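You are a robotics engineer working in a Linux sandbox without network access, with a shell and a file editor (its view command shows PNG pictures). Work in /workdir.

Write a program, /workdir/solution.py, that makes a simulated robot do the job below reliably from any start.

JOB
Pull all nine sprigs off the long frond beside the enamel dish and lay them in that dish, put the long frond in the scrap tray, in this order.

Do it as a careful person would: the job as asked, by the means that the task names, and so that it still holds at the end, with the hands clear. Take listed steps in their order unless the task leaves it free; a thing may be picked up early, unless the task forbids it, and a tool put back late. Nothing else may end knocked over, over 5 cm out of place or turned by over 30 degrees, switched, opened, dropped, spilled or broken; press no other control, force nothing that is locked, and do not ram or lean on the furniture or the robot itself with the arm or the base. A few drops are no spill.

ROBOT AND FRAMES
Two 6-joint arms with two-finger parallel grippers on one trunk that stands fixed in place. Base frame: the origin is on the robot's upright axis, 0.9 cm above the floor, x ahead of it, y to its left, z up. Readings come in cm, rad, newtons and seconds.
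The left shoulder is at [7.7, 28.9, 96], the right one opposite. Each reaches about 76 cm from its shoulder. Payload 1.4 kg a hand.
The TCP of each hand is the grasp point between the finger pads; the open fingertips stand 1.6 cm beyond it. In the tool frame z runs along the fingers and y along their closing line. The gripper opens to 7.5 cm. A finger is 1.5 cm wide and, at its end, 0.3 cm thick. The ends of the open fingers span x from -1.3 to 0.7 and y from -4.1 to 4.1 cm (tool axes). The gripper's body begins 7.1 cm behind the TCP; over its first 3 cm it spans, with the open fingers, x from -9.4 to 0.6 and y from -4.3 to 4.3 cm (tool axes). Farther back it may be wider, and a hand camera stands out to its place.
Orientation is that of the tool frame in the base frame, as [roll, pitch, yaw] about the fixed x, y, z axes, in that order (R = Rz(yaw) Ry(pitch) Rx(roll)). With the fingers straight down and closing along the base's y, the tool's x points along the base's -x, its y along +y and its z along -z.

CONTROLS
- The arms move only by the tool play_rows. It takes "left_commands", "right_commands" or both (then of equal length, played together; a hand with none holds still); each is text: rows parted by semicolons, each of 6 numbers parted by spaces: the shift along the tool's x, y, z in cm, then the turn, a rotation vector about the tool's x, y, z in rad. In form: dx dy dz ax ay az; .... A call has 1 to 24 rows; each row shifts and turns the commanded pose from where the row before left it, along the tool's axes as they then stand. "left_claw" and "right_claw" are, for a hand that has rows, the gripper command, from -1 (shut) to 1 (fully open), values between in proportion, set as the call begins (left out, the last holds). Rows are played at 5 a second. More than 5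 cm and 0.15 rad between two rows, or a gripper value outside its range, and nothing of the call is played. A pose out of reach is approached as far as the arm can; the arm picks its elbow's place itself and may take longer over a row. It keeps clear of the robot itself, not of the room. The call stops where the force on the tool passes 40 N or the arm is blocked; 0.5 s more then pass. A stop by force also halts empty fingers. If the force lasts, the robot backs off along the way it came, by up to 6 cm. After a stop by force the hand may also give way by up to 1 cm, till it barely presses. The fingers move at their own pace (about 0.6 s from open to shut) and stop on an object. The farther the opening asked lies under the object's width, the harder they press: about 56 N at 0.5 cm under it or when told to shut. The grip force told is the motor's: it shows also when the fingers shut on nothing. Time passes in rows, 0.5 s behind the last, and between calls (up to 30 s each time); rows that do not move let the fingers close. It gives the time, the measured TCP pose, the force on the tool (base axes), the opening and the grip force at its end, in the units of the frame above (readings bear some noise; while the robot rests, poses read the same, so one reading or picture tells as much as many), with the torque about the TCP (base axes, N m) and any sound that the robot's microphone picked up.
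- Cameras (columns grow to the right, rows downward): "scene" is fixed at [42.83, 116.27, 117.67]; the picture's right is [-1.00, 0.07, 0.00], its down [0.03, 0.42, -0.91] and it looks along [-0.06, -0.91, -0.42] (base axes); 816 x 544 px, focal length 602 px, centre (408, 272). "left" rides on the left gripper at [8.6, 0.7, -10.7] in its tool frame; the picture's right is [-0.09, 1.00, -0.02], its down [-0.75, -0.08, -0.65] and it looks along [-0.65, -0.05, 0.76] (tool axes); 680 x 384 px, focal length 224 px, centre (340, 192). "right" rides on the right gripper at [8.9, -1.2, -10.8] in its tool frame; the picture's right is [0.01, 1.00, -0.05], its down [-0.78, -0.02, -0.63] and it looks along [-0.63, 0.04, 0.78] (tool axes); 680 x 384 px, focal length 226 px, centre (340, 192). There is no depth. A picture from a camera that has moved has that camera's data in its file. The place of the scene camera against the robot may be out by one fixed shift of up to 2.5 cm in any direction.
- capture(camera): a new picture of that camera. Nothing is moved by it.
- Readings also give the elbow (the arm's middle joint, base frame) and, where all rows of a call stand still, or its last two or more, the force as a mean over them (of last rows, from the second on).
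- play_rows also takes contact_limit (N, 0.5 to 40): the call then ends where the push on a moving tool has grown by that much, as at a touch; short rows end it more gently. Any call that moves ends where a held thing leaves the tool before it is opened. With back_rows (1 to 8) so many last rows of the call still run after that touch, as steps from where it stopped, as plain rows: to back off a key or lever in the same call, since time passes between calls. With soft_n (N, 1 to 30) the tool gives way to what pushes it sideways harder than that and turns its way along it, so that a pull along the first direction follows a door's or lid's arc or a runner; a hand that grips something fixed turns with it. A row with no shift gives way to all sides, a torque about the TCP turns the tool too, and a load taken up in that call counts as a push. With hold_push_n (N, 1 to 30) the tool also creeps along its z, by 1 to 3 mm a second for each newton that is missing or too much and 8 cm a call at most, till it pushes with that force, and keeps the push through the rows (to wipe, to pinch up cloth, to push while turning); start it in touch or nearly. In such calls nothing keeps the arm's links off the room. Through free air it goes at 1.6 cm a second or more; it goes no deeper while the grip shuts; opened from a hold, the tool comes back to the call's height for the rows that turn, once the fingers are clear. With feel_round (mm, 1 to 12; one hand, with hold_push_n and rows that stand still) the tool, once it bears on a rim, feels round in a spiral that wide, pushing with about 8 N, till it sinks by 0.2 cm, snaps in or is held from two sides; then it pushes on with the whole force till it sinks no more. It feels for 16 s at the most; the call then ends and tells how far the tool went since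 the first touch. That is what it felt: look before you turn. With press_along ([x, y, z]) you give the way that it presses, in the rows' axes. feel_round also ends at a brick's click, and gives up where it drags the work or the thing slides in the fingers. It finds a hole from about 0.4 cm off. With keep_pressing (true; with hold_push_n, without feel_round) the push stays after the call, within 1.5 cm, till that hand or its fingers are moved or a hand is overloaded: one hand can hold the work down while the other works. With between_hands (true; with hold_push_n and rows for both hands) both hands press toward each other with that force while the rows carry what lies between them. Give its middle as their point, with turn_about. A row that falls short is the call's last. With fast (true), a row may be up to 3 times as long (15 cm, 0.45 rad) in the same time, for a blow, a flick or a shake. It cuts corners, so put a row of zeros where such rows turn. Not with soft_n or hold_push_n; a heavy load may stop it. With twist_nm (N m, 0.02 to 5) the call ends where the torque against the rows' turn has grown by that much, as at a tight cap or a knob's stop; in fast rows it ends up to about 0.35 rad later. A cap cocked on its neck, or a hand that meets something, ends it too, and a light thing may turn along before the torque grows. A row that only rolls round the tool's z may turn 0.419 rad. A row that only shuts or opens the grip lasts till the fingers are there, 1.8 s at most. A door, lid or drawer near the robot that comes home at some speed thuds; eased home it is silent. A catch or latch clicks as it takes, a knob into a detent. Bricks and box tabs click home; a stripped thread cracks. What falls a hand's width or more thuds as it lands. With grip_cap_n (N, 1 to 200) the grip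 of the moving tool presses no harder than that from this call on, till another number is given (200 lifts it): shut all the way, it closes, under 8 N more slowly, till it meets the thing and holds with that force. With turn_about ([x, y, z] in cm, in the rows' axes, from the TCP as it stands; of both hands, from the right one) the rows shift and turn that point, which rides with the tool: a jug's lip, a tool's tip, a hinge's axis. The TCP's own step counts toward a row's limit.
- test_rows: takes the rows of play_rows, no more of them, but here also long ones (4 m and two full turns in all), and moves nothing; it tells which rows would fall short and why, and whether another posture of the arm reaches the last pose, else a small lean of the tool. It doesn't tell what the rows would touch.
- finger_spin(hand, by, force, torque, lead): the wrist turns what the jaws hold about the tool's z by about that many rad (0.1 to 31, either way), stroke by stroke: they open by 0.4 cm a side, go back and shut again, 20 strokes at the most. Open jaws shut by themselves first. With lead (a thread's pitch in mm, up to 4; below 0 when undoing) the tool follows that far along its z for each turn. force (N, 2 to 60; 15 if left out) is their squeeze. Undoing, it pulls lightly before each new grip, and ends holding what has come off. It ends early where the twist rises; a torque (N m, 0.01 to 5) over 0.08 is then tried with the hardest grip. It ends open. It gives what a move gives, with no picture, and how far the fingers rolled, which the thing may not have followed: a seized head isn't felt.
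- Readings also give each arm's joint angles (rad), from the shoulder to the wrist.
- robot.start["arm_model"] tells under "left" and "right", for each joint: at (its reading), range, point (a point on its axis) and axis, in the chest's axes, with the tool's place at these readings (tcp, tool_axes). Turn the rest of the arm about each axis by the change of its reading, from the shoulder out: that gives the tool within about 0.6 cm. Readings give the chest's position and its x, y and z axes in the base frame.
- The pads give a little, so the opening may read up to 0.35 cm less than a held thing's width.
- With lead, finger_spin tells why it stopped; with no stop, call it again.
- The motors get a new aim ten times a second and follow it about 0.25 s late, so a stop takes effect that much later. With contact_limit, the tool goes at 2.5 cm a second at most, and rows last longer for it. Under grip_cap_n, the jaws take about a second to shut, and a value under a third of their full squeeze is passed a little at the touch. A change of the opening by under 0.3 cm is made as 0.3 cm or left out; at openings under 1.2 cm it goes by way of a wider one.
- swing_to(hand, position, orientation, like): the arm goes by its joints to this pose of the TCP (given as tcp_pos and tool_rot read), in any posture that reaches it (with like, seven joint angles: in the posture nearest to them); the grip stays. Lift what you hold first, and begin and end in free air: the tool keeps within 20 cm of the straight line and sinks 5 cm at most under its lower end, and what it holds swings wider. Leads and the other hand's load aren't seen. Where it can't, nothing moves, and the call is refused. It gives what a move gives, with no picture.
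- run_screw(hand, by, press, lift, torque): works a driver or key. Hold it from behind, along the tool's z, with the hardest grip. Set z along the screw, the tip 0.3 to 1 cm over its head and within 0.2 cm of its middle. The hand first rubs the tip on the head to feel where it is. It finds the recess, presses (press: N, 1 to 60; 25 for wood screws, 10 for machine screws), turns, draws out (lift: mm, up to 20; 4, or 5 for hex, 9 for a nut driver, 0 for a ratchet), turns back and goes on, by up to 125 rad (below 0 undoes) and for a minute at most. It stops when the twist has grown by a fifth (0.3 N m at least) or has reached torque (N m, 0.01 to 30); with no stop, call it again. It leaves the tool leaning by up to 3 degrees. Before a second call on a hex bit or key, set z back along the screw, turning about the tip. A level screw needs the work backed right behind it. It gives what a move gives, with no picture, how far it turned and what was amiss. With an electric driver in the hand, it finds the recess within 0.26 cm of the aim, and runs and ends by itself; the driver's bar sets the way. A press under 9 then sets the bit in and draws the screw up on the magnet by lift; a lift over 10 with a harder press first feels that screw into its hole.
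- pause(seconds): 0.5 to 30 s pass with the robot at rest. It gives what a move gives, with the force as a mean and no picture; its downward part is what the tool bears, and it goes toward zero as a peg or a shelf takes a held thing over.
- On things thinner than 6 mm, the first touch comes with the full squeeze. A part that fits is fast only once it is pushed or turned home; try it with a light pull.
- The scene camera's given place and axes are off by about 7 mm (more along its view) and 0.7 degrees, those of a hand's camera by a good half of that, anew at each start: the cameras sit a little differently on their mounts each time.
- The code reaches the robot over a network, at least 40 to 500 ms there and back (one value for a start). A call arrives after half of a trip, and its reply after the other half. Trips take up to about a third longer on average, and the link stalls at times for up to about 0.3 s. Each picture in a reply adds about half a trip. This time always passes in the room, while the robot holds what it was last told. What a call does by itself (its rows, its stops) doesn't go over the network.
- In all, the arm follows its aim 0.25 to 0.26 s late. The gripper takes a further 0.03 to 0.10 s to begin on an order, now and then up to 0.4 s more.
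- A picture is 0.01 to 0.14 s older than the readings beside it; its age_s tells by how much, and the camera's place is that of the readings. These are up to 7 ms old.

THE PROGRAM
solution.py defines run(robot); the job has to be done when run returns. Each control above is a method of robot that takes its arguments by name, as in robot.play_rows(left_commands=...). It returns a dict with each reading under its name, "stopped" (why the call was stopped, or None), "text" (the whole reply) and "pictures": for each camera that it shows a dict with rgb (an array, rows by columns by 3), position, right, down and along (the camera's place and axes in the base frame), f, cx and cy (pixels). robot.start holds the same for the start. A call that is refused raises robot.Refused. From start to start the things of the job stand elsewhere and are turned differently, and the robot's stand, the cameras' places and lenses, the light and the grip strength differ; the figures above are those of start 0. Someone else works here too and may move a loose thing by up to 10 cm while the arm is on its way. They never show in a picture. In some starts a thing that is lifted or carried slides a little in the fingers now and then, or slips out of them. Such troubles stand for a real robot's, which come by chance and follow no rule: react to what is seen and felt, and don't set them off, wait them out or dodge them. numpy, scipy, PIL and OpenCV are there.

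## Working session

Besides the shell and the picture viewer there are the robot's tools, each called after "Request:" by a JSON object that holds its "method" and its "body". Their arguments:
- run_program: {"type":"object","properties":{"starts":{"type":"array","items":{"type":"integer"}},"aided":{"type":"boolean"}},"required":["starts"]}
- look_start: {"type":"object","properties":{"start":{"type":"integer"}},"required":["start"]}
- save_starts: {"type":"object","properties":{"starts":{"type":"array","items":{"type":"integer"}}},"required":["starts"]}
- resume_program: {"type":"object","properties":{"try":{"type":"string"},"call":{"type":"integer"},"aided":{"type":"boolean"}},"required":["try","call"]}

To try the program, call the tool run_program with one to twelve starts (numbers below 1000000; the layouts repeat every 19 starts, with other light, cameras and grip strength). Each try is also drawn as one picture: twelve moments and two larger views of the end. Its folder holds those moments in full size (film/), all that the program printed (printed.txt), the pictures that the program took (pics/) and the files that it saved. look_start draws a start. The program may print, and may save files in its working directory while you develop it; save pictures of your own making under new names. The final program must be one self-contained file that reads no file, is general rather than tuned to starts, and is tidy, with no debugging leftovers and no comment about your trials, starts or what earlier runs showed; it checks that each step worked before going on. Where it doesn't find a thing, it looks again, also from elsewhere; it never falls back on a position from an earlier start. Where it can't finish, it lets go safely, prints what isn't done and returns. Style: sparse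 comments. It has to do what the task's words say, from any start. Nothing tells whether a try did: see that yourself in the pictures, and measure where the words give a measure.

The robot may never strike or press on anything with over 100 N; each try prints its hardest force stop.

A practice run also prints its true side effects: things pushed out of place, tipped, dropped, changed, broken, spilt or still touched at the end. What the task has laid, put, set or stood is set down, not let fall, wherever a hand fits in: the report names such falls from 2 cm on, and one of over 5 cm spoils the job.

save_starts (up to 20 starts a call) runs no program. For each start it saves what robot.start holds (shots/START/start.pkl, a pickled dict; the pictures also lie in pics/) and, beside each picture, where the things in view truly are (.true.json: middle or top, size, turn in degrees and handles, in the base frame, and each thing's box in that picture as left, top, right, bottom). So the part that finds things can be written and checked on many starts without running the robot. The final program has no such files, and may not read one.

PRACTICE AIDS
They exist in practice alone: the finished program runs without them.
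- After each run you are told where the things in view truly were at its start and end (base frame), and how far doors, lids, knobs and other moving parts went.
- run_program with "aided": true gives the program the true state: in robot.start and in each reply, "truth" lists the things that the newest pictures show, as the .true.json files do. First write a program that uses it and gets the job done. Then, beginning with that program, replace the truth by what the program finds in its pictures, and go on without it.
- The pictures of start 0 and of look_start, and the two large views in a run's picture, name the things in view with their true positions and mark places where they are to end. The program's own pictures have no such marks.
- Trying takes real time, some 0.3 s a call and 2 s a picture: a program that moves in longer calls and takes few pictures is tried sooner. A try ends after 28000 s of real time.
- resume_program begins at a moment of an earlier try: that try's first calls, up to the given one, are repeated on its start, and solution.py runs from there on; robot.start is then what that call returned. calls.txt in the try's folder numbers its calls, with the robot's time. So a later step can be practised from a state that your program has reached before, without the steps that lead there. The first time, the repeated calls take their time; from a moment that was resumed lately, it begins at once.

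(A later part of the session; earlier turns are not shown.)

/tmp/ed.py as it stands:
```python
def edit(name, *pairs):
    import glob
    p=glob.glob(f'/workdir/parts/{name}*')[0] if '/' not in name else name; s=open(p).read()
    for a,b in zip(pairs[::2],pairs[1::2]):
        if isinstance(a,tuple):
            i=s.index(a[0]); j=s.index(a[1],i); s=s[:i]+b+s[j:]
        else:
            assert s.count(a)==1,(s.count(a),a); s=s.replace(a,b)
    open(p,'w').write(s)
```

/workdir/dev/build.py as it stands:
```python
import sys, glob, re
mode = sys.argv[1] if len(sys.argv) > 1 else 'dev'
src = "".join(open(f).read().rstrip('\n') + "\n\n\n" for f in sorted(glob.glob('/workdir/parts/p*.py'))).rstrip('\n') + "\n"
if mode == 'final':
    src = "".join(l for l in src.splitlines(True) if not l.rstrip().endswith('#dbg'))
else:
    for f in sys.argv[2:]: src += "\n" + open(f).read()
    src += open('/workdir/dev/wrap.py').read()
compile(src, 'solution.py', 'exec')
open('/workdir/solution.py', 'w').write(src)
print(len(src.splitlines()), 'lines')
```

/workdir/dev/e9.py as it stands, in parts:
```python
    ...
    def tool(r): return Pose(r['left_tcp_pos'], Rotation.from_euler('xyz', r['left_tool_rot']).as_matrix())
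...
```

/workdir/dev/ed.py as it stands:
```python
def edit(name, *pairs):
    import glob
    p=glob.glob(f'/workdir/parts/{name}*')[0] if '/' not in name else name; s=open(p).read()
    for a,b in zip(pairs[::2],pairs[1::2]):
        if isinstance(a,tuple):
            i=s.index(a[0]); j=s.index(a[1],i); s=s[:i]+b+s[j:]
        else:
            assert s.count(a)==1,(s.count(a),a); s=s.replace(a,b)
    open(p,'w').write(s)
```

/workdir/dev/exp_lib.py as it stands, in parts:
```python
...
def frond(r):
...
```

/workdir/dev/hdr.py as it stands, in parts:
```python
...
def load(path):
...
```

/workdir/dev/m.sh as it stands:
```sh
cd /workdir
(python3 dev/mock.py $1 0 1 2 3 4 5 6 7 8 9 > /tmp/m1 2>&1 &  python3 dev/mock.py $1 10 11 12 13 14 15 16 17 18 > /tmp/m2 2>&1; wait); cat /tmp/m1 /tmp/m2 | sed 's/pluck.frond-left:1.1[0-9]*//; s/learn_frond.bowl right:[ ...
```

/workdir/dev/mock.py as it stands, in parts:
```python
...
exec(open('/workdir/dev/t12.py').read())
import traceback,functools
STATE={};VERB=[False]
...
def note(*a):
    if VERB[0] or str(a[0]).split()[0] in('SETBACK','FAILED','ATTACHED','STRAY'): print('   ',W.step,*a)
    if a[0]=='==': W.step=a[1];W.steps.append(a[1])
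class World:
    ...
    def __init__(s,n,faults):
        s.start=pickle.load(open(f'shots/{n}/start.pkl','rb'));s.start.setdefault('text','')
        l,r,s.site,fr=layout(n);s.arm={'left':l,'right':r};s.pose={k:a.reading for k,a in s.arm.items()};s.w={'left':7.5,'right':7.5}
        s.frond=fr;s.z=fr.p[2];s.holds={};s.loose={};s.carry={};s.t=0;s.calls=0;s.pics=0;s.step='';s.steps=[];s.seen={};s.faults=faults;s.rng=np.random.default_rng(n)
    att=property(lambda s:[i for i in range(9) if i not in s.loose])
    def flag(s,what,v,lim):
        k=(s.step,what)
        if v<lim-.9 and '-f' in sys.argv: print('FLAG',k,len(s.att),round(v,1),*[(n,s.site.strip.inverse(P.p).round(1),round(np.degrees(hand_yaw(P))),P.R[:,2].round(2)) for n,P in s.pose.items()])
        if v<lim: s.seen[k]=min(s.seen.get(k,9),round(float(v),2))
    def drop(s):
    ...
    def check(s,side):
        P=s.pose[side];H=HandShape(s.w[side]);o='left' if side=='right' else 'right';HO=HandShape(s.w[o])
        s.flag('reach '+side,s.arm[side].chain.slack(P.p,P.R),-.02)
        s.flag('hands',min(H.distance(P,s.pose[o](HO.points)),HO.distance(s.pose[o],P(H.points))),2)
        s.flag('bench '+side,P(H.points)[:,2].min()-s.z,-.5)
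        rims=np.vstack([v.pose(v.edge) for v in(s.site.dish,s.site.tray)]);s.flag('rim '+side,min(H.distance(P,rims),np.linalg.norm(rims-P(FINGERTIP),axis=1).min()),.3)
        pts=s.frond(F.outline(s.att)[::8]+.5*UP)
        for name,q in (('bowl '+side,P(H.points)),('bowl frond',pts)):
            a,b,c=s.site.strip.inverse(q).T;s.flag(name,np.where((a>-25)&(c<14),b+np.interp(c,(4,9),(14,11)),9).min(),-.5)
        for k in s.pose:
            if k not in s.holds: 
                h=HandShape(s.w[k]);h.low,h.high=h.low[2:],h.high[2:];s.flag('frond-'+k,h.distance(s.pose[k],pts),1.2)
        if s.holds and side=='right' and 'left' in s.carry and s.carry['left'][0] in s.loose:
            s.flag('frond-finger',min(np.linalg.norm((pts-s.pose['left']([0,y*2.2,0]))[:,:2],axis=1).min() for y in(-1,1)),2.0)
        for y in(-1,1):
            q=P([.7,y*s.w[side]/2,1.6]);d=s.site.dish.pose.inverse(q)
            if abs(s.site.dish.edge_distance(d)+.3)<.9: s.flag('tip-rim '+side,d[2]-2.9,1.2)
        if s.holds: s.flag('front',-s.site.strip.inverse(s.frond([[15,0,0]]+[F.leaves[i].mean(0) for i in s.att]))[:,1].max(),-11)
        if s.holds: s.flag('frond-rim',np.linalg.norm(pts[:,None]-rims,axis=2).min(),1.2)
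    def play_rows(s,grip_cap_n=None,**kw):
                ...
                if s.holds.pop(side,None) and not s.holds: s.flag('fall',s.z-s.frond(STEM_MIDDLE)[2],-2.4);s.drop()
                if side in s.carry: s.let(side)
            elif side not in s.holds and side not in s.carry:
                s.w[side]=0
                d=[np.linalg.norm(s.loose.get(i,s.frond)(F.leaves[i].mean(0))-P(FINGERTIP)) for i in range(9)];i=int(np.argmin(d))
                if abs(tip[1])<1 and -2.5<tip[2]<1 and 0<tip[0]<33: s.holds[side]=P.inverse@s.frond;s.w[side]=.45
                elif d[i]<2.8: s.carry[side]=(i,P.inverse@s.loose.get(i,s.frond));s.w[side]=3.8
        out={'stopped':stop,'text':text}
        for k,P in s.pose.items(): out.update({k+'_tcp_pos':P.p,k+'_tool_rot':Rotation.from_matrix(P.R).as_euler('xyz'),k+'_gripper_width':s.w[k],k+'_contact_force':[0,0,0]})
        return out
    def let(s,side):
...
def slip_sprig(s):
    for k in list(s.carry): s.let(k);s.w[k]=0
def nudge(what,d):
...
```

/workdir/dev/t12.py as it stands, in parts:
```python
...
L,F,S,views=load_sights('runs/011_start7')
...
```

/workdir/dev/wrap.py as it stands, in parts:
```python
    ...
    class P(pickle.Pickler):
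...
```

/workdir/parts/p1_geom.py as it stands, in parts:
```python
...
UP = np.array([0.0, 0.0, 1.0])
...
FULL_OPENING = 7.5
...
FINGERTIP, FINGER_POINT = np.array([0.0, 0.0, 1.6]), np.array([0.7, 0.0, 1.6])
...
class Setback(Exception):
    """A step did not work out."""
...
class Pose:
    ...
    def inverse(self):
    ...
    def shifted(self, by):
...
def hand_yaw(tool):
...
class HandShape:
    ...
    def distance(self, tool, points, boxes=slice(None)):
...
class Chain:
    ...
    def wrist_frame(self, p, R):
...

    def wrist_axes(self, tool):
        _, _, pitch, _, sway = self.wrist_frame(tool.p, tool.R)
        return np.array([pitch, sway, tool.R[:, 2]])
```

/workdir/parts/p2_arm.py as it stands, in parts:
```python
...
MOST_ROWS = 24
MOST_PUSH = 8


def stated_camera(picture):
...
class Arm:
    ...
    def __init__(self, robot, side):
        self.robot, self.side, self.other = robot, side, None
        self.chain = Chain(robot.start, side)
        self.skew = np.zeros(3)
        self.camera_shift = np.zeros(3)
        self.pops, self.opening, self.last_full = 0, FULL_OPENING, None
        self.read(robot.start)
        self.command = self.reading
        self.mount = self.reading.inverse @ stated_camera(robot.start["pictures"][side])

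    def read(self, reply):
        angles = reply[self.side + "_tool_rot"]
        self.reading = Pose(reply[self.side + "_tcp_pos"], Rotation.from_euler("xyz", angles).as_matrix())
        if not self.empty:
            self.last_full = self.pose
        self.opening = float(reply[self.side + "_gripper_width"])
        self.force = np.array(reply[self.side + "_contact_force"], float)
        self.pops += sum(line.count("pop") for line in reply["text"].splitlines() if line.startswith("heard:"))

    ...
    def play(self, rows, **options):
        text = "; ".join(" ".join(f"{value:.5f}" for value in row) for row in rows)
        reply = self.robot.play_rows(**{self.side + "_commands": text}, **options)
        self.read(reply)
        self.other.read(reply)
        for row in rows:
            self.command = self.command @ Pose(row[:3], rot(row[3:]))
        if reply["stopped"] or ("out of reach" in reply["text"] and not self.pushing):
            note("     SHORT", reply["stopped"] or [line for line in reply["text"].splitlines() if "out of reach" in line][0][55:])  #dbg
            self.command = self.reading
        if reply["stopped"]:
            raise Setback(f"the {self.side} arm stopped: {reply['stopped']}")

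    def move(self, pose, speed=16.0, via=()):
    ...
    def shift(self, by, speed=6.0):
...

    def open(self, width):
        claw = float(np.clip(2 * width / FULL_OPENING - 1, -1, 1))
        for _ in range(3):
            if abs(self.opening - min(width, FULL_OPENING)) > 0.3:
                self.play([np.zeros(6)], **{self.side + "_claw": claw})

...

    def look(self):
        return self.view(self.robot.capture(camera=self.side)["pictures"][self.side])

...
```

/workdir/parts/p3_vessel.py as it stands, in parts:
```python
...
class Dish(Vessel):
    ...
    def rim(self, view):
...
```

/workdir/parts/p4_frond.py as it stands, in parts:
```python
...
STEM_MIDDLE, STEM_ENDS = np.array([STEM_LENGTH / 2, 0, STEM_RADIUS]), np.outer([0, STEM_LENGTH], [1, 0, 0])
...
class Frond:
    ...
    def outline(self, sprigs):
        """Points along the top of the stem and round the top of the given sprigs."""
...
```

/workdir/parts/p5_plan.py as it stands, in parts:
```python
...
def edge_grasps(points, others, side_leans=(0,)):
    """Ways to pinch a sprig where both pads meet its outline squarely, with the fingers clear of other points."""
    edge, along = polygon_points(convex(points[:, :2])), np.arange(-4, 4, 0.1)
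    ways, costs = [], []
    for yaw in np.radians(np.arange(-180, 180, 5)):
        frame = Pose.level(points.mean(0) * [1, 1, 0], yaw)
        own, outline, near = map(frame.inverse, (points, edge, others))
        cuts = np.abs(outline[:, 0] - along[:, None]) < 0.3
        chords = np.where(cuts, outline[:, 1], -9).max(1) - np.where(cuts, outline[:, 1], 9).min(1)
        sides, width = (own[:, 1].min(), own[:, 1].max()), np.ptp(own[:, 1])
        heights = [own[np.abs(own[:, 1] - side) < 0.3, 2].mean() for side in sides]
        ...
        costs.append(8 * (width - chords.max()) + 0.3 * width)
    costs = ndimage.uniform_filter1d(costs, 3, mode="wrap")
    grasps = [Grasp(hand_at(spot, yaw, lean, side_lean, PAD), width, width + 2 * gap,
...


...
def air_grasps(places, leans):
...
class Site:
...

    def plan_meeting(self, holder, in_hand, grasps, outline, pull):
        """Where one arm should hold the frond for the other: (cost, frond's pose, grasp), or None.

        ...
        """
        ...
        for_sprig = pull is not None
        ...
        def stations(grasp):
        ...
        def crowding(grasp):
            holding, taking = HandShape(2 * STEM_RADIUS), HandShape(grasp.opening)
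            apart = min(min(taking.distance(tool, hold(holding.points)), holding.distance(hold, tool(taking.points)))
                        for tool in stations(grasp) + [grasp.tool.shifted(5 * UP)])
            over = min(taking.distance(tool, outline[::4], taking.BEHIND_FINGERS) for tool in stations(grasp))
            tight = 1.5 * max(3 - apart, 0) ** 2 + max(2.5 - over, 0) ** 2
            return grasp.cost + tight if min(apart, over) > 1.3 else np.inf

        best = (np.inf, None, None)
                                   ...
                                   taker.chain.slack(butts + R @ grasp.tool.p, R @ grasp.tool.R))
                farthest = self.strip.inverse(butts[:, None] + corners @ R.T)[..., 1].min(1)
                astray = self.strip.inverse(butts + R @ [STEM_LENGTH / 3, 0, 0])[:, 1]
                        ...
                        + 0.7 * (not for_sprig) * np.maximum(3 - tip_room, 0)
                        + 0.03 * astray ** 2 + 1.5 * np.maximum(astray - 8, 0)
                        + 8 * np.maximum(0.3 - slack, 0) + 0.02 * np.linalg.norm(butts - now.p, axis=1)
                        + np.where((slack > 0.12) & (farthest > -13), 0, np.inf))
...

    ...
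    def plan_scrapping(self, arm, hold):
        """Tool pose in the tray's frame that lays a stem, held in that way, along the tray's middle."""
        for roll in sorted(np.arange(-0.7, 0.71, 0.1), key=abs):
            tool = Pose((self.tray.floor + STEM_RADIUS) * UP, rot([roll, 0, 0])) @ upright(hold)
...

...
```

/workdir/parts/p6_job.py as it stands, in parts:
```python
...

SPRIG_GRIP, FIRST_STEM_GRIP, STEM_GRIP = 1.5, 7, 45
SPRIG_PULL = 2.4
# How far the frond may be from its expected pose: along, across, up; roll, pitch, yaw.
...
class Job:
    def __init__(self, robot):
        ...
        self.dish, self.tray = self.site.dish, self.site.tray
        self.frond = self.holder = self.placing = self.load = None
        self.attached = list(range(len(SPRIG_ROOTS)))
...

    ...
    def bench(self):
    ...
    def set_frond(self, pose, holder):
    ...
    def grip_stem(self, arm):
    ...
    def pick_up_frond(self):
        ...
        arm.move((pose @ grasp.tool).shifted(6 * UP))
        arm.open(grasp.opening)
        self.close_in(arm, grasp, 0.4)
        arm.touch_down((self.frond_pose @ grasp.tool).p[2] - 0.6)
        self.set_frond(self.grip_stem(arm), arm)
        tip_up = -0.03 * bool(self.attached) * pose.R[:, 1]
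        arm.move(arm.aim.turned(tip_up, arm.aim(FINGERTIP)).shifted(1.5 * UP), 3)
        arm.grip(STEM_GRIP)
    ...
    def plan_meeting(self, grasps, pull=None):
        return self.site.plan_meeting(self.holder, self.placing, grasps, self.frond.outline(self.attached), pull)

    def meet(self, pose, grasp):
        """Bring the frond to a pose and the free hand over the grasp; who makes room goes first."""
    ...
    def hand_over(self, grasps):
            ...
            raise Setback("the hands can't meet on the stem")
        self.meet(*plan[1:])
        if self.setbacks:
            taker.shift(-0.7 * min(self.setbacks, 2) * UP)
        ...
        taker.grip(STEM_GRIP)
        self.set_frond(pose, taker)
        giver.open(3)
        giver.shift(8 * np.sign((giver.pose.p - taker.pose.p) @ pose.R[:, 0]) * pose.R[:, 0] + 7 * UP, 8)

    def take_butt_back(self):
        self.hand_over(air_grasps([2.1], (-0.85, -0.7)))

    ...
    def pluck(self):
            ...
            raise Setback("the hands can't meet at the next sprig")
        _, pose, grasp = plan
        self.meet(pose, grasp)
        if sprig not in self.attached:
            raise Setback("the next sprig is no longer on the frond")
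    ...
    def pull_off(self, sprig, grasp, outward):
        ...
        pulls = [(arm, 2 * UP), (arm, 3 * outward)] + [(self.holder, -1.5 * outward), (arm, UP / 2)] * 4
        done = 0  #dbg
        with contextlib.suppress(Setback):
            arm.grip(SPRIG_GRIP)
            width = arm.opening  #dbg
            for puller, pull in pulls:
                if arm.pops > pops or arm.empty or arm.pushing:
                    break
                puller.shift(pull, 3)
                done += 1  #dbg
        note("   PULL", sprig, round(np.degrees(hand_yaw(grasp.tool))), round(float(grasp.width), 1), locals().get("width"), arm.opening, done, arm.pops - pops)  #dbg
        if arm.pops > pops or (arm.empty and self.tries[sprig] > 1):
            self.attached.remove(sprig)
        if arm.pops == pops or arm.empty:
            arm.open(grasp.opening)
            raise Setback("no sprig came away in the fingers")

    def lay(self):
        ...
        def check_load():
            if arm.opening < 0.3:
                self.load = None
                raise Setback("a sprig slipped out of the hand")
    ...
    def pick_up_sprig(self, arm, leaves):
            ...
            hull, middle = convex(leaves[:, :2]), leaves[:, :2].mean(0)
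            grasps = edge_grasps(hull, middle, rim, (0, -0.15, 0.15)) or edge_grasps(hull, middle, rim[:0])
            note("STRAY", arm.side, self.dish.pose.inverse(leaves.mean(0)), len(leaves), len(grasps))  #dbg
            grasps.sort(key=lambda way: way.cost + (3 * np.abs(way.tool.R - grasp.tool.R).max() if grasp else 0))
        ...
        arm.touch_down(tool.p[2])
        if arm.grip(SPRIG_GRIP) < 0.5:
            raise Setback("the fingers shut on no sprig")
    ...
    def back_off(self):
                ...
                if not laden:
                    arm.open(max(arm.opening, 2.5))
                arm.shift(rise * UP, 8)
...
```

```bash
cd /workdir; cat > /tmp/e.py <<'E'
exec(open('/workdir/dev/ed.py').read())
edit('p1',
'''    def wrist_axes(self, tool):''',
'''    def wrist_motor(self, p, R):
        """The end of the motor that sticks out from the wrist, away from the robot."""
        wrist, _, _, _, sway = self.wrist_frame(p, R)
        return self.base + wrist + 10 * sway

    def wrist_axes(self, tool):''')
edit('p2',
'MOST_PUSH = 8\n','MOST_PUSH = 8\nPINCH_STEP, LOOSE_PINCH, FIRM_PINCH, HARDEST_PINCH = 0.32, 1.5, 2.4, 6\n',
'''        self.pops, self.opening, self.last_full = 0, FULL_OPENING, None
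''','''        self.opening = self.jaws = FULL_OPENING
        self.pops = self.brushes = 0
        self.last_full = None
''',
'''        self.force = np.array(''','''        self.squeeze = float(reply[self.side + "_gripper_force"])
        self.force = np.array(''',
'''        if reply["stopped"]:
            raise Setback(f"the {self.side} arm stopped: {reply['stopped']}")
''','''        if "leant on" in reply["text"]:
            self.brushes += 1
            raise Setback(f"the {self.side} arm brushed against something")
        if reply["stopped"]:
            raise Setback(f"the {self.side} arm stopped: {reply['stopped']}")
''',
'''or ("out of reach" in reply["text"] and not self.pushing):
            note("     SHORT", reply["stopped"] or [line for line in reply["text"].splitlines() if "out of reach" in line][0][55:])  #dbg''',
'''or ("out of reach" in reply["text"] and not self.pushing):
            note("     SHORT", reply["stopped"] or [line for line in reply["text"].splitlines() if "out of reach" in line][0][55:])  #dbg''',
('    def open(self, width):','    def look(self):'),
'''    def set_jaws(self, width, rows, **options):
        self.jaws = float(np.clip(width, 0, FULL_OPENING))
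        self.play([np.zeros(6)] * rows, **{self.side + "_claw": 2 * self.jaws / FULL_OPENING - 1}, **options)

    def open(self, width):
        for _ in range(3):
            if max(abs(now - min(width, FULL_OPENING)) for now in (self.opening, self.jaws)) > 0.3:
                self.set_jaws(width, 1)

    def grip(self, force):
        """Shut the jaws with that force; gives the opening once they have come to rest."""
        self.set_jaws(0, 4, grip_cap_n=force)
        for _ in range(3):
            before = self.opening
            self.play([np.zeros(6)] * 2)
            if abs(self.opening - before) < 0.12:
                break
        return self.opening

    def pinch(self, width):
        """Close the jaws to a width, and on in steps till they squeeze lightly; False if they meet nothing."""
        for step in np.arange(width, 1.2, -PINCH_STEP):
            self.set_jaws(step, 4 if step == width else 2, grip_cap_n=HARDEST_PINCH)
            note("     pinch", step, self.opening, self.squeeze)  #dbg
            if self.squeeze > FIRM_PINCH:
                return True
        return False

    def keep_pinch(self):
        return self.squeeze > LOOSE_PINCH or self.pinch(self.jaws - PINCH_STEP)

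''')
edit('p5',
'uniform_filter1d(costs, 3,','uniform_filter1d(costs, 5,',
'''    def plan_meeting(self, holder, in_hand, grasps, outline, pull):''',
'''    def wrist_room(self, arm, p, R):
        """How far the wrist's motor keeps from the tall things, with a wider berth once it has brushed one."""
        _, aside, up = self.strip.inverse(arm.chain.wrist_motor(p, R)).T
        return np.maximum(aside + 10.5, up - 17.5) - min(arm.brushes, 3)

    def plan_meeting(self, holder, in_hand, seat, grasps, outline, pull):''',
'''            apart = min(min(taking.distance(tool, hold(holding.points)), holding.distance(hold, tool(taking.points)))''',
'''            apart = min(min(taking.distance(tool, seat(holding.points)), holding.distance(seat, tool(taking.points)))''',
'''            tight = 1.5 * max(3 - apart, 0) ** 2 + max(2.5 - over, 0) ** 2
            return grasp.cost + tight if min(apart, over) > 1.3 else np.inf
''','''            tight = 1.5 * max(3 - apart, 0) ** 2 + max(2.5 - over, 0) ** 2 + 10 * max(1.3 - min(apart, over), 0)
            return grasp.cost + tight if min(apart, over) > 0.4 else np.inf
''',
'''                farthest = self.strip''','''                berth = self.wrist_room(holder, butts + R @ hold.p, R @ hold.R)
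                farthest = self.strip''',
'''                        + 0.03 * astray ** 2 + 1.5 * np.maximum(astray - 8, 0)
''','''                        + 0.03 * astray ** 2 + 1.5 * np.maximum(astray - 8, 0) + 10 * np.maximum(-berth, 0)
''',
'''        for roll in sorted(np.arange(-0.7, 0.71, 0.1), key=abs):''',
'''        # From a hand that leans aside, the stem slides down the lower finger.
        for roll in sorted(np.arange(-0.7, 0.71, 0.1), key=lambda roll: abs(abs(roll) - 0.3)):''')
edit('p6',
'SPRIG_GRIP, FIRST_STEM_GRIP, STEM_GRIP = 1.5, 7, 45\nSPRIG_PULL = 2.4','FIRST_STEM_GRIP, STEM_GRIP = 7, 45\nSPRIG_GIVE, SPRIG_PULL = 0.55, 2.4',
'self.frond = self.holder = self.placing = self.load = None','self.frond = self.holder = self.placing = self.seat = self.load = None',
'''        self.set_frond(self.grip_stem(arm), arm)
''','''        self.set_frond(self.grip_stem(arm), arm)
        self.seat = grasp.tool
''',
'''self.site.plan_meeting(self.holder, self.placing, grasps, self.frond.outline(self.attached), pull)''',
'''self.site.plan_meeting(self.holder, self.placing, self.seat, grasps, self.frond.outline(self.attached), pull)''',
'''        self.meet(*plan[1:])
''','''        _, pose, grasp = plan
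        self.meet(pose, grasp)
''',
'''        self.set_frond(pose, taker)
''','''        self.set_frond(pose, taker)
        self.seat = grasp.tool
''',
('''        done = 0  #dbg
        with contextlib''','''            arm.open(grasp.opening)
            raise Setback("no sprig came'''),
'''        done = 0  #dbg
        pinched = False
        with contextlib.suppress(Setback):
            arm.pinch(grasp.width - SPRIG_GIVE)
            width = arm.opening, arm.squeeze  #dbg
            for puller, pull in pulls:
                if arm.pops > pops or arm.pushing or not arm.keep_pinch():
                    break
                puller.shift(pull, 3)
                done += 1  #dbg
        pinched = arm.pops > pops and arm.keep_pinch()
        note("   PULL", sprig, round(np.degrees(hand_yaw(grasp.tool))), round(float(grasp.width), 1), *locals().get("width", ()), arm.opening, arm.squeeze, done, arm.pops - pops)  #dbg
        if arm.pops > pops or (arm.squeeze < LOOSE_PINCH and self.tries[sprig] > 1):
            self.attached.remove(sprig)
        if arm.pops == pops or not arm.keep_pinch():
'''.replace('        pinched = False\n','').replace('        pinched = arm.pops > pops and arm.keep_pinch()\n',''),
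'''            if arm.opening < 0.3:
                self.load = None''','''            if not arm.keep_pinch():
                self.load = None''',
'''            grasps = edge_grasps(hull, middle, rim, (0, -0.15, 0.15)) or edge_grasps(hull, middle, rim[:0])
''','''            points = bench.inverse(leaves)
            grasps = edge_grasps(points, rim, (0, -0.15, 0.15)) or edge_grasps(points, rim[:0])
''',
'''        if arm.grip(SPRIG_GRIP) < 0.5:''','''        if not arm.pinch(grasp.width):''')
edit('/workdir/dev/mock.py',
('''            if w>0:
''','''        out={'stopped\''''),
'''            s.jaw=getattr(s,'jaw',{});s.jaw[side]=w
            if w>s.w[side]:
                s.w[side]=w
                if s.holds.pop(side,None) and not s.holds: s.flag('fall',s.z-s.frond(STEM_MIDDLE)[2],-2.4);s.drop()
                if side in s.carry: s.let(side)
            elif side not in s.holds and side not in s.carry:
                s.w[side]=w
                d=[np.linalg.norm(s.loose.get(i,s.frond)(F.leaves[i].mean(0))-P(FINGERTIP)) for i in range(9)];i=int(np.argmin(d))
                if w==0 and abs(tip[1])<1 and -2.5<tip[2]<1 and 0<tip[0]<33: s.holds[side]=P.inverse@s.frond;s.w[side]=.45
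                elif d[i]<2.8 and w<4.3: s.carry[side]=(i,P.inverse@s.loose.get(i,s.frond));s.w[side]=4.4
''',
"k+'_contact_force':[0,0,0]}","k+'_contact_force':[0,0,0],k+'_gripper_force':4*(k in s.holds or k in s.carry)}",
"for k in list(s.carry): s.let(k);s.w[k]=0","for k in list(s.carry): s.let(k);s.w[k]=s.jaw[k]",
'''        pts=s.frond(F.outline(s.att)[::8]+.5*UP)
''','''        pts=s.frond(F.outline(s.att)[::8]+.5*UP)
        m=s.site.strip.inverse(s.arm[side].chain.wrist_motor(P.p,P.R))
        for c,size,_ in s.bowls.values(): s.flag('motor '+side,max(np.linalg.norm((m-c)[:2])-size[0]/2,m[2]-3.5-c[2]-size[2]/2),1)
''',
"s.frond=fr;s.z=fr.p[2];","s.bowls={'bowl':(np.array([4,-27.5,6.5]),[31.6,31,11.1],0),**pickle.load(open('/workdir/dev/bowls.pkl','rb'))[n%19]};s.frond=fr;s.z=fr.p[2];")
E
python3 /tmp/e.py && python3 dev/mock.py none 15 -v | grep -e MEET -e plan -e 'in dish' -e SETB -e Error | cut -c1-220
```

```text
    pluck plan 8 0.25319451812120664
    pluck MEET left [8] cost 0.0 at [-9.   -0.    4.41] 100.07175832050342 tips [36.78  0.11 -0.19] 175.0 [-0.25  0.  ] w 4.643865900300442 7.0438659003004425
    pluck plan 7 0.3262856588969004
    pluck MEET left [7] cost 1.0658141036401503e-14 at [-9.    3.    3.83] 100.07175832050342 tips [31.72  3.04 -0.77] -115.0 [-0.25  0.  ] w 4.945781343783647 6.459690011213013
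    pluck plan 6 0.3446213302916289
    pluck MEET left [6] cost 0.0 at [-9.    1.5   4.32] 112.07175832050342 tips [31.21 -2.73 -0.28] -70.0 [-0.25  0.  ] w 4.613820841457812 6.003871967113971
    pluck plan 5 0.46828811255033814
    pluck MEET left [5] cost 1.3322676295501878e-15 at [-9.    1.5   3.86] 94.07175832050342 tips [24.48  2.76 -0.74] -110.0 [-0.25  0.  ] w 4.612588308086849 6.290170527808778
    pluck plan 4 0.5064702885682878
    pluck MEET left [4] cost 1.199040866595169e-14 at [-9.    3.    4.03] 124.07175832050342 tips [24.33 -3.14 -0.57] 110.0 [-0.25  0.  ] w 5.174478543550446 7.091921118626379
    pluck plan 3 17.532830788777478
    pluck MEET left [3] cost 0.0 at [-24.     4.5    4.01] 118.07175832050342 tips [25.14  0.   -0.59] -180.0 [-0.3  0. ] w 0.6 2.4
    take_butt_back MEET right [3] cost 0.0 at [-39.     1.5    5.28] 88.0717583205034 tips [2.1  0.   0.18] -180.0 [0.75 0.  ] w 0.6 2.4
    pluck plan 3 0.6141544034651422
    pluck MEET left [3] cost 3.3306690738754696e-15 at [-9.    3.    3.97] 94.07175832050342 tips [16.67  3.48 -0.63] -110.0 [-0.25  0.  ] w 4.844796658680647 7.244796658680647
    pluck plan 2 1.190425765322135
    pluck MEET left [2] cost 0.2250000000000152 at [-9.   -1.5   4.07] 100.07175832050342 tips [16.44 -3.59 -0.62] -63.25469661692072 [-0.39 -0.15] w 4.94107049759069 6.688423088891578
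    pluck plan 1 6.837677191801005
    pluck MEET left [1] cost 0.4500000000000097 at [-10.5    4.5    4.67] 100.07175832050342 tips [ 8.37  2.58 -0.51] -110.0 [-0.52  0.  ] w 5.034314118027287 7.434314118027286
    pluck plan 0 10.017381275250536
    pluck MEET left [0] cost 3.4814916936434805 at [-10.5    3.     3.92] 118.07175832050342 tips [ 8.54 -3.57 -0.72] 113.91807637161186 [-0.24  0.15] w 4.9665466700935 7.3665466700935
    take_stem_over MEET left [] cost 0.4 at [-22.5  -3.    4. ] 76.0717583205034 tips [16.5  -0.18 -0.6 ] 178.26245502285994 [-0.29  0.2 ] w 0.6 2.4
15 in dish 9 stem -2.4 regrips 1 421s 248 calls 72 pics cpu 12 pluck/hands:1.37
```

```bash
cd /workdir; cat > /tmp/e.py <<'E'
exec(open('/workdir/dev/ed.py').read())
edit('p2','''            self.set_jaws(step, 4 if step == width else 2, grip_cap_n=HARDEST_PINCH)
''','''            with contextlib.suppress(Setback):
                self.set_jaws(step, 5 if step == width else 2, grip_cap_n=HARDEST_PINCH)
''')
edit('p6','arm.open(max(arm.opening, 2.5))','arm.open(max(arm.opening + 0.5, 2.5))')
E
python3 /tmp/e.py; bash dev/m.sh none
```

```text
0 in dish 9 stem -2.4 regrips 1 423s 248 calls 72 pics cpu 14 pluck/hands:1.37 pluck/front:-11.12
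1 in dish 9 stem -2.4 regrips 1 414s 248 calls 72 pics cpu 12  pluck/hands:1.36
2 in dish 9 stem -2.4 regrips 1 434s 250 calls 72 pics cpu 11  pluck/motor right:0.19 pluck/hands:1.37 
3 in dish 9 stem -2.4 regrips 1 420s 247 calls 72 pics cpu 11 pick_up_frond/frond-rim:1.19 pluck/hands:1.36
4 in dish 9 stem -2.4 regrips 1 439s 249 calls 72 pics cpu 14 pluck/hands:0.95 pluck/frond-left:0.88 pluck/front:-11.11
5 in dish 9 stem -2.4 regrips 1 426s 250 calls 72 pics cpu 12 lay/rim left:0.22 pluck/bowl frond:-0.51 pluck/hands:1.36
6 in dish 9 stem -2.4 regrips 1 429s 249 calls 72 pics cpu 12  pluck/hands:0.88
7 in dish 9 stem -2.4 regrips 1 415s 247 calls 72 pics cpu 12 pluck/hands:1.37
8 in dish 9 stem -2.4 regrips 1 422s 249 calls 72 pics cpu 14 pluck/hands:1.37
9 in dish 9 stem -2.4 regrips 1 427s 249 calls 72 pics cpu 13  pick_up_frond/frond-rim:1.13 pluck/bowl frond:-0.59 pluck/hands:1.37
10 in dish 9 stem -2.4 regrips 1 417s 249 calls 72 pics cpu 13 pluck/hands:0.88
11 in dish 9 stem -2.4 regrips 1 422s 256 calls 72 pics cpu 19 lay/rim left:0.1 pluck/hands:1.37  pluck/front:-12.36 pluck/tip-rim left:0.32
12 in dish 9 stem -2.4 regrips 1 425s 251 calls 72 pics cpu 12  pluck/hands:1.37
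13 in dish 9 stem -2.4 regrips 1 421s 248 calls 72 pics cpu 11  pick_up_frond/bowl frond:-0.66 pluck/hands:1.37
14 in dish 9 stem -2.4 regrips 1 420s 248 calls 72 pics cpu 11 pick_up_frond/bowl frond:-0.74 pluck/bowl frond:-1.4 pluck/hands:1.37 lay/rim left:0.29
15 in dish 9 stem -2.4 regrips 1 423s 248 calls 72 pics cpu 11 pluck/hands:1.37
16 in dish 9 stem -2.4 regrips 1 424s 246 calls 72 pics cpu 11 pluck/motor right:0.51 pluck/hands:0.88
17 in dish 9 stem -2.4 regrips 1 424s 251 calls 72 pics cpu 13 pluck/hands:0.88
18 in dish 9 stem -2.4 regrips 1 426s 251 calls 72 pics cpu 14 pick_up_frond/front:-13.02 pluck/front:-13.56 pluck/hands:1.36
```

```bash
cd /workdir; sed -i "s/if v<lim-.9 and '-f' in sys.argv/if v<lim-float(os.environ.get('D',.9)) and '-f' in sys.argv/; s/^import traceback,functools/import traceback,functools,os/" dev/mock.py; sed -i "s/print('   ',W.step,\*a)/print('   ',W.step,*[round(float(x),2) if isinstance(x,float) else x for x in a])/" dev/mock.py; D=.3 python3 dev/mock.py none 2 16 -v -f | grep -e 'MEET left \[[01]' -e 'plan [01]' -e "FLAG ('pluck', 'motor" -e "FLAG ('pluck', 'hands" | uniq | cut -c1-200 | head -40
```

```text
FLAG ('pluck', 'motor right') 3 0.2 ('left', array([-8.5,  0.4, 12.5]), -122, array([-0.01, -0.29, -0.96])) ('right', array([-28.2,  -3.5,   7.3]), -61, array([-0.24,  0.43, -0.87]))
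FLAG ('pluck', 'motor right') 3 0.3 ('left', array([-8.5,  0.4, 12.5]), -122, array([-0.01, -0.29, -0.96])) ('right', array([-25.9,  -3.9,   7.3]), -59, array([-0.25,  0.42, -0.87]))
FLAG ('pluck', 'motor right') 3 0.4 ('left', array([-8.5,  0.4, 12.5]), -122, array([-0.01, -0.29, -0.96])) ('right', array([-23.6,  -4.3,   7.3]), -56, array([-0.27,  0.41, -0.87]))
FLAG ('pluck', 'motor right') 2 0.6 ('left', array([-6.4, -0.8,  5.5]), -121, array([-0.13, -0.21, -0.97])) ('right', array([-25.1,  -3.9,   6.6]), -58, array([-0.23,  0.37, -0.9 ]))
FLAG ('pluck', 'motor right') 2 0.6 ('left', array([-6.4, -0.8,  5.5]), -121, array([-0.13, -0.21, -0.97])) ('right', array([-26.7,  -3.6,   6.6]), -59, array([-0.22,  0.37, -0.9 ]))
FLAG ('pluck', 'motor right') 2 0.6 ('left', array([-6.4, -0.8,  5.5]), -121, array([-0.13, -0.21, -0.97])) ('right', array([-28.3,  -3.4,   6.6]), -62, array([-0.21,  0.38, -0.9 ]))
    pluck plan 1 None
    pluck MEET left [1] cost 0.3 at [-22.5    0.     4.01] 99.59 tips [20.64  0.   -0.59] -180.0 [-0.3  0. ] w 0.6 2.4
    pluck plan 1 7.06
    pluck MEET left [1] cost 0.45 at [-9.    1.5   4.67] 93.59 tips [ 8.37  2.58 -0.51] -110.0 [-0.52  0.  ] w 5.03 7.43
FLAG ('pluck', 'hands') 2 1.4 ('left', array([-8.6,  2.7, 13. ]), -16, array([ 0.5 , -0.15, -0.85])) ('right', array([-16.4,  -0.6,   6.4]), -86, array([-0.05,  0.75, -0.66]))
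FLAG ('pluck', 'hands') 2 1.4 ('left', array([-8.6,  2.7, 11.9]), -16, array([ 0.5 , -0.15, -0.85])) ('right', array([-16.4,  -0.6,   6.4]), -86, array([-0.05,  0.75, -0.66]))
FLAG ('pluck', 'hands') 2 1.6 ('left', array([-8.6,  2.7, 10.8]), -16, array([ 0.5 , -0.15, -0.85])) ('right', array([-16.4,  -0.6,   6.4]), -86, array([-0.05,  0.75, -0.66]))
FLAG ('pluck', 'hands') 2 1.5 ('left', array([-8.6,  2.7,  6. ]), -16, array([ 0.5 , -0.15, -0.85])) ('right', array([-16.4,  -0.6,   6.4]), -86, array([-0.05,  0.75, -0.66]))
    pluck plan 0 10.43
    pluck MEET left [0] cost 4.16 at [-10.5   3.    3.9] 111.59 tips [ 8.26 -3.03 -0.7 ] 117.57 [-0.52  0.15] w 5.01 6.53
FLAG ('pluck', 'motor right') 3 0.5 ('left', array([-8. ,  3.3, 12.5]), -126, array([-0.02, -0.29, -0.96])) ('right', array([-23.6,   0.2,   7.3]), -60, array([-0.29,  0.49, -0.82]))
FLAG ('pluck', 'motor right') 3 0.7 ('left', array([-8. ,  3.3, 12.5]), -126, array([-0.02, -0.29, -0.96])) ('right', array([-23.5,   0.2,   6.6]), -60, array([-0.27,  0.45, -0.85]))
    pluck plan 1 None
    pluck MEET left [1] cost 0.0 at [-24.    -6.     4.01] 90.47 tips [17.64  0.   -0.59] -180.0 [-0.3  0. ] w 0.6 2.4
    pluck plan 1 8.89
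    pluck MEET left [1] cost 0.45 at [-10.5    1.5    4.67] 102.47 tips [ 8.37  2.58 -0.51] -110.0 [-0.52  0.  ] w 5.03 7.43
FLAG ('pluck', 'hands') 2 1.4 ('left', array([-9.7,  4.5, 13. ]), -8, array([ 0.52, -0.07, -0.85])) ('right', array([-17.1,   0.4,   6.4]), -78, array([-0.16,  0.73, -0.66]))
FLAG ('pluck', 'hands') 2 1.4 ('left', array([-9.7,  4.5, 11.9]), -8, array([ 0.52, -0.07, -0.85])) ('right', array([-17.1,   0.4,   6.4]), -78, array([-0.16,  0.73, -0.66]))
FLAG ('pluck', 'hands') 2 1.6 ('left', array([-9.7,  4.5, 10.8]), -8, array([ 0.52, -0.07, -0.85])) ('right', array([-17.1,   0.4,   6.4]), -78, array([-0.16,  0.73, -0.66]))
FLAG ('pluck', 'hands') 2 1.5 ('left', array([-9.7,  4.5,  6. ]), -8, array([ 0.52, -0.07, -0.85])) ('right', array([-17.1,   0.4,   6.4]), -78, array([-0.16,  0.73, -0.66]))
    pluck plan 0 9.74
    pluck MEET left [0] cost 0.22 at [-10.5    1.5    3.88] 114.47 tips [ 8.68 -3.2  -0.72] 115.0 [-0.39  0.  ] w 4.97 7.37
FLAG ('pluck', 'hands') 1 0.9 ('left', array([-9.5,  3.3, 12.4]), -131, array([-0.25, -0.3 , -0.92])) ('right', array([-18.3,   4.3,   5.8]), -66, array([-0.31,  0.68, -0.66]))
FLAG ('pluck', 'hands') 1 1.1 ('left', array([-9.5,  3.3, 11.2]), -131, array([-0.25, -0.3 , -0.92])) ('right', array([-18.3,   4.3,   5.8]), -66, array([-0.31,  0.68, -0.66]))
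FLAG ('pluck', 'hands') 1 1.3 ('left', array([-9.5,  3.3, 10.1]), -131, array([-0.25, -0.3 , -0.92])) ('right', array([-18.3,   4.3,   5.8]), -66, array([-0.31,  0.68, -0.66]))
FLAG ('pluck', 'hands') 1 1.2 ('left', array([-9.5,  3.3,  9. ]), -131, array([-0.25, -0.3 , -0.92])) ('right', array([-18.3,   4.3,   5.8]), -66, array([-0.31,  0.68, -0.66]))
FLAG ('pluck', 'hands') 1 1.4 ('left', array([-9.5,  3.3,  7.8]), -131, array([-0.25, -0.3 , -0.92])) ('right', array([-18.3,   4.3,   5.8]), -66, array([-0.31,  0.68, -0.66]))
FLAG ('pluck', 'hands') 1 1.6 ('left', array([-9.5,  3.3,  6.6]), -131, array([-0.25, -0.3 , -0.92])) ('right', array([-18.3,   4.3,   5.8]), -66, array([-0.31,  0.68, -0.66]))
FLAG ('pluck', 'hands') 0 1.6 ('left', array([-9.5,  3.3,  6.4]), -131, array([-0.25, -0.3 , -0.92])) ('right', array([-18.3,   4.3,   5.8]), -66, array([-0.31,  0.68, -0.66]))
FLAG ('pluck', 'hands') 0 1.6 ('left', array([-9.5,  3.3,  6.9]), -131, array([-0.25, -0.3 , -0.92])) ('right', array([-18.3,   4.3,   5.8]), -66, array([-0.31,  0.68, -0.66]))
FLAG ('pluck', 'hands') 0 1.5 ('left', array([-9.5,  3.3,  7.4]), -131, array([-0.25, -0.3 , -0.92])) ('right', array([-18.3,   4.3,   5.8]), -66, array([-0.31,  0.68, -0.66]))
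```

```bash
cd /workdir; cat > /tmp/e.py <<'E'
exec(open('/workdir/dev/ed.py').read())
edit('p5','up - 17.5)','up - 19)','stations(grasp) + [grasp.tool.shifted(5 * UP)])','stations(grasp) + [grasp.tool.shifted(up * UP) for up in (4, 7)])')
edit('p6','air_grasps([2.1], (-0.85, -0.7))','air_grasps([2.1], (-1.0, -0.85, -0.7))')
E
python3 /tmp/e.py; for n in "2 16 11" "4 15 18"; do python3 dev/mock.py none $n -v | grep -e 'MEET left \[[01]' -e 'MEET right' -e 'plan [01]' -e "in dish" | uniq | cut -c1-170 > "/tmp/o_$n" & done; wait; cat /tmp/o_*; rm /tmp/o_*
```

```text
    pluck plan 1 None
    pluck MEET left [1] cost 0.3 at [-22.5    0.     4.01] 93.59 tips [20.64  0.   -0.59] -180.0 [-0.3  0. ] w 0.6 2.4
    take_butt_back MEET right [1] cost 0.0 at [-39.    -1.5    4.89] 93.59 tips [2.1  0.   0.29] -180.0 [0.84 0.  ] w 0.6 2.4
    pluck plan 1 6.52
    pluck MEET left [1] cost 0.0 at [-10.5    4.5    4.47] 99.59 tips [ 8.55  3.09 -0.61] -110.0 [-0.25  0.  ] w 5.03 7.43
    pluck plan 0 6.74
    pluck MEET left [0] cost 0.0 at [-15.    -0.     3.85] 93.59 tips [ 8.84 -3.55 -0.75] -65.0 [-0.25  0.  ] w 4.97 7.37
2 in dish 9 stem -2.4 regrips 1 430s 252 calls 72 pics cpu 14 learn_frond/bowl right:-2.86 pluck/hands:1.67 pluck/tip-rim left:0.78 lay/rim left:0.03
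    pluck plan 1 None
    pluck MEET left [1] cost 0.0 at [-27.    -4.5    4.01] 96.47 tips [17.64  0.   -0.59] -180.0 [-0.3  0. ] w 0.6 2.4
    take_butt_back MEET right [1] cost 0.0 at [-39.    -9.     4.89] 102.47 tips [2.1  0.   0.29] -180.0 [0.84 0.  ] w 0.6 2.4
    pluck plan 1 7.16
    pluck MEET left [1] cost 0.0 at [-10.5    4.5    4.47] 108.47 tips [ 8.55  3.09 -0.61] -110.0 [-0.25  0.  ] w 5.03 7.43
    pluck plan 0 6.27
    pluck MEET left [0] cost 0.89 at [-10.5    1.5    3.81] 114.47 tips [ 8.62 -3.13 -0.79] 120.0 [-0.39  0.  ] w 5.01 6.53
16 in dish 9 stem -2.4 regrips 1 421s 249 calls 72 pics cpu 15 pluck/hands:1.68
    take_butt_back MEET right [3] cost 0.0 at [-39.     1.5    5.39] 91.02 tips [2.1  0.   0.29] -180.0 [0.84 0.  ] w 0.6 2.4
    pluck plan 1 10.12
    pluck MEET left [1] cost 0.0 at [-25.5    6.     3.99] 97.02 tips [ 8.55  3.09 -0.61] -110.0 [-0.25  0.  ] w 5.03 7.43
    pluck plan 0 7.34
    pluck MEET left [0] cost 0.0 at [-21.     1.5    3.85] 103.02 tips [ 8.84 -3.55 -0.75] -65.0 [-0.25  0.  ] w 4.97 7.37
11 in dish 9 stem -2.4 regrips 1 425s 259 calls 72 pics cpu 22 lay/rim left:0.1 pluck/hands:1.66 pluck/frond-left:1.17 pluck/front:-12.36 lay/tip-rim left:1.14
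    take_butt_back MEET right [3] cost 0.0 at [-16.5   -3.     5.39] 90.81 tips [2.1  0.   0.29] -180.0 [0.84 0.  ] w 0.6 2.4
    pluck plan 1 5.22
    pluck MEET left [1] cost 0.45 at [-9.    1.5   4.67] 84.81 tips [ 8.37  2.58 -0.51] -110.0 [-0.52  0.  ] w 5.03 7.43
    pluck plan 0 9.18
    pluck MEET left [0] cost 4.88 at [-9.  -1.5  4.1] 84.81 tips [ 8.98 -4.59 -0.77] -72.57 [-0.52 -0.15] w 5.13 7.5
4 in dish 9 stem -2.4 regrips 1 433s 249 calls 72 pics cpu 16 pluck/hands:0.95 pluck/frond-left:0.88 pluck/front:-20.32
    take_butt_back MEET right [3] cost 0.0 at [-39.     1.5    5.39] 88.07 tips [2.1  0.   0.29] -180.0 [0.84 0.  ] w 0.6 2.4
    pluck plan 1 5.48
    pluck MEET left [1] cost 0.0 at [-10.5    4.5    4.47] 100.07 tips [ 8.55  3.09 -0.61] -110.0 [-0.25  0.  ] w 5.03 7.43
    pluck plan 0 6.26
    pluck MEET left [0] cost 0.0 at [-15.     0.     3.85] 94.07 tips [ 8.84 -3.55 -0.75] -65.0 [-0.25  0.  ] w 4.97 7.37
15 in dish 9 stem -2.4 regrips 1 420s 250 calls 72 pics cpu 14 pluck/hands:1.66
    take_butt_back MEET right [3] cost 0.4 at [-34.5    1.5    5.37] 95.01 tips [ 2.1  -0.01  0.27] -173.73 [0.82 0.2 ] w 0.6 2.4
    pluck plan 1 6.97
    pluck MEET left [1] cost 0.45 at [-10.5    0.     4.67] 89.01 tips [ 8.37  2.58 -0.51] -110.0 [-0.52  0.  ] w 5.03 7.43
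    pluck plan 0 9.75
    pluck MEET left [0] cost 1.23 at [-10.5    1.5    4.57] 89.01 tips [ 9.02 -3.97 -0.69] -70.0 [-0.39  0.  ] w 4.97 7.37
18 in dish 9 stem -2.4 regrips 1 419s 250 calls 72 pics cpu 17 pick_up_frond/front:-13.02 pluck/front:-13.56 pluck/hands:1.61
```

```bash
cd /workdir; D=.6 python3 dev/mock.py none 4 -v -f | grep -e 'MEET' -e 'plan' -e "FLAG" | uniq | cut -c1-200 | awk '/FLAG/{k=$3; if(c[k]++>1) next} !/FLAG/{delete c} {print}'
```

```text
    pluck plan 8 0.57
    pluck MEET left [8] cost 0.0 at [-0.    4.5   4.47] 102.81 tips [36.78  0.11 -0.19] 175.0 [-0.25  0.  ] w 4.64 7.04
    pluck plan 7 0.65
    pluck MEET left [7] cost 0.23 at [-7.5   3.    3.86] 96.81 tips [31.61  2.79 -0.74] -115.0 [-0.39  0.  ] w 4.95 6.46
    pluck plan 6 0.77
    pluck MEET left [6] cost 0.0 at [0.   4.5  4.32] 108.81 tips [31.21 -2.73 -0.28] -70.0 [-0.25  0.  ] w 4.61 6.0
    pluck plan 5 9.27
    pluck MEET left [5] cost 3.8 at [-9.    3.    4.04] 96.81 tips [23.81  2.43 -0.56] -105.12 [-0.5 -0.3] w 4.61 6.29
FLAG ('pluck', 'hands') 6 1.3 ('left', array([-7.8,  5.1,  6.5]), -8, array([ 0.45, -0.36, -0.81])) ('right', array([-28.9,  -0.1,   6.3]), -84, array([ 0.1 , -0.51, -0.85]))
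    pluck plan 4 8.05
    pluck MEET left [4] cost 2.72 at [-4.5   4.5   3.79] 126.81 tips [24.2  -3.17 -0.81] 98.25 [-0.39  0.15] w 5.49 7.27
FLAG ('pluck', 'hands') 5 1.4 ('left', array([-3.1,  4.9, 12.2]), -135, array([-0.17, -0.38, -0.91])) ('right', array([-23. ,  -4.8,   7.1]), -54, array([ 0.31, -0.36, -0.88]))
FLAG ('pluck', 'hands') 5 1.0 ('left', array([-3.1,  4.9, 11.1]), -135, array([-0.17, -0.38, -0.91])) ('right', array([-22.9,  -4.7,   6.3]), -54, array([ 0.34, -0.4 , -0.85]))
    pluck plan 3 None
    pluck MEET left [3] cost 0.3 at [-15.    12.     4.01] 144.81 tips [28.14  0.   -0.59] -180.0 [-0.3  0. ] w 0.6 2.4
    take_butt_back MEET right [3] cost 0.0 at [-16.5   -3.     5.39] 90.81 tips [2.1  0.   0.29] -180.0 [0.84 0.  ] w 0.6 2.4
    pluck plan 3 0.82
    pluck MEET left [3] cost 0.23 at [-7.5  3.   4. ] 90.81 tips [16.58  3.23 -0.6 ] -110.0 [-0.39  0.  ] w 4.84 7.24
    pluck plan 2 2.65
    pluck MEET left [2] cost 0.23 at [-7.5   3.    3.98] 96.81 tips [16.44 -3.59 -0.62] -63.25 [-0.39 -0.15] w 4.94 6.69
FLAG ('pluck', 'front') 2 -11.8 ('left', array([-4.7,  4.1,  5.4]), 32, array([ 0.33,  0.2 , -0.92])) ('right', array([-25.7,   6.2,   5.8]), -80, array([-0.14,  0.83, -0.54]))
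FLAG ('pluck', 'front') 2 -11.7 ('left', array([-4.7,  4.1,  5.4]), 32, array([ 0.33,  0.2 , -0.92])) ('right', array([-27.1,   6.3,   5.8]), -81, array([-0.13,  0.83, -0.54]))
    pluck plan 1 5.22
    pluck MEET left [1] cost 0.45 at [-9.    1.5   4.67] 84.81 tips [ 8.37  2.58 -0.51] -110.0 [-0.52  0.  ] w 5.03 7.43
    pluck plan 0 9.18
    pluck MEET left [0] cost 4.88 at [-9.  -1.5  4.1] 84.81 tips [ 8.98 -4.59 -0.77] -72.57 [-0.52 -0.15] w 5.13 7.5
FLAG ('pluck', 'front') 0 -12.2 ('left', array([-6.8,  0.3,  5.4]), 10, array([ 0.51,  0.09, -0.85])) ('right', array([-42.3,  12.4,   5.8]), -90, array([-0.  ,  0.84, -0.54]))
    take_stem_over MEET left [] cost 0.8 at [-18.     4.5    3.99] 90.81 tips [16.5  -0.38 -0.61] 176.49 [-0.27  0.39] w 0.6 2.4
```

```bash
cd /workdir; bash dev/m.sh none | cut -c1-200; python3 dev/build.py dev
```

```text
0 in dish 9 stem -2.4 regrips 1 419s 249 calls 72 pics cpu 15 pluck/front:-13.68 pluck/hands:1.66
1 in dish 9 stem -2.4 regrips 1 413s 248 calls 72 pics cpu 13  pluck/hands:1.68
2 in dish 9 stem -2.4 regrips 1 430s 252 calls 72 pics cpu 14  pluck/hands:1.67 pluck/tip-rim left:0.78 lay/rim left:0.03
3 in dish 9 stem -2.4 regrips 1 424s 248 calls 72 pics cpu 14 pick_up_frond/frond-rim:1.19 pluck/hands:1.67
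4 in dish 9 stem -2.4 regrips 1 433s 249 calls 72 pics cpu 18 pluck/hands:0.95 pluck/frond-left:0.88 pluck/front:-20.32
5 in dish 9 stem -2.4 regrips 1 421s 252 calls 72 pics cpu 15 lay/rim left:0.22 pluck/bowl frond:-0.51 pluck/hands:1.68
6 in dish 9 stem -2.4 regrips 1 430s 250 calls 72 pics cpu 15  pluck/hands:1.66
7 in dish 9 stem -2.4 regrips 1 415s 247 calls 72 pics cpu 14 pluck/hands:1.67
8 in dish 9 stem -2.4 regrips 1 419s 251 calls 72 pics cpu 16 pluck/hands:1.66 pluck/tip-rim left:0.78
9 in dish 9 stem -2.4 regrips 1 420s 249 calls 72 pics cpu 16  pick_up_frond/frond-rim:1.13 pluck/bowl frond:-0.59 pluck/hands:1.67
10 in dish 9 stem -2.4 regrips 1 414s 251 calls 72 pics cpu 14 pluck/hands:1.66 pluck/tip-rim left:0.78
11 in dish 9 stem -2.4 regrips 1 425s 259 calls 72 pics cpu 23 lay/rim left:0.1 pluck/hands:1.66  pluck/front:-12.36 lay/tip-rim left:1.14
12 in dish 9 stem -2.4 regrips 1 421s 251 calls 72 pics cpu 15 pluck/hands:1.55 scrap_stem/bowl frond:-0.54
13 in dish 9 stem -2.4 regrips 1 420s 250 calls 72 pics cpu 16  pick_up_frond/bowl frond:-0.66 pluck/hands:1.67
14 in dish 9 stem -2.4 regrips 1 422s 250 calls 72 pics cpu 15 pick_up_frond/bowl frond:-0.74 pluck/bowl frond:-1.4 pluck/hands:1.63 lay/rim left:0.26
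15 in dish 9 stem -2.4 regrips 1 420s 250 calls 72 pics cpu 15 pluck/hands:1.66
16 in dish 9 stem -2.4 regrips 1 421s 249 calls 72 pics cpu 14 pluck/hands:1.68
17 in dish 9 stem -2.4 regrips 1 425s 251 calls 72 pics cpu 14 pluck/hands:1.66
18 in dish 9 stem -2.4 regrips 1 419s 250 calls 72 pics cpu 22 pick_up_frond/front:-13.02 pluck/front:-13.56 pluck/hands:1.61
1883 lines
```

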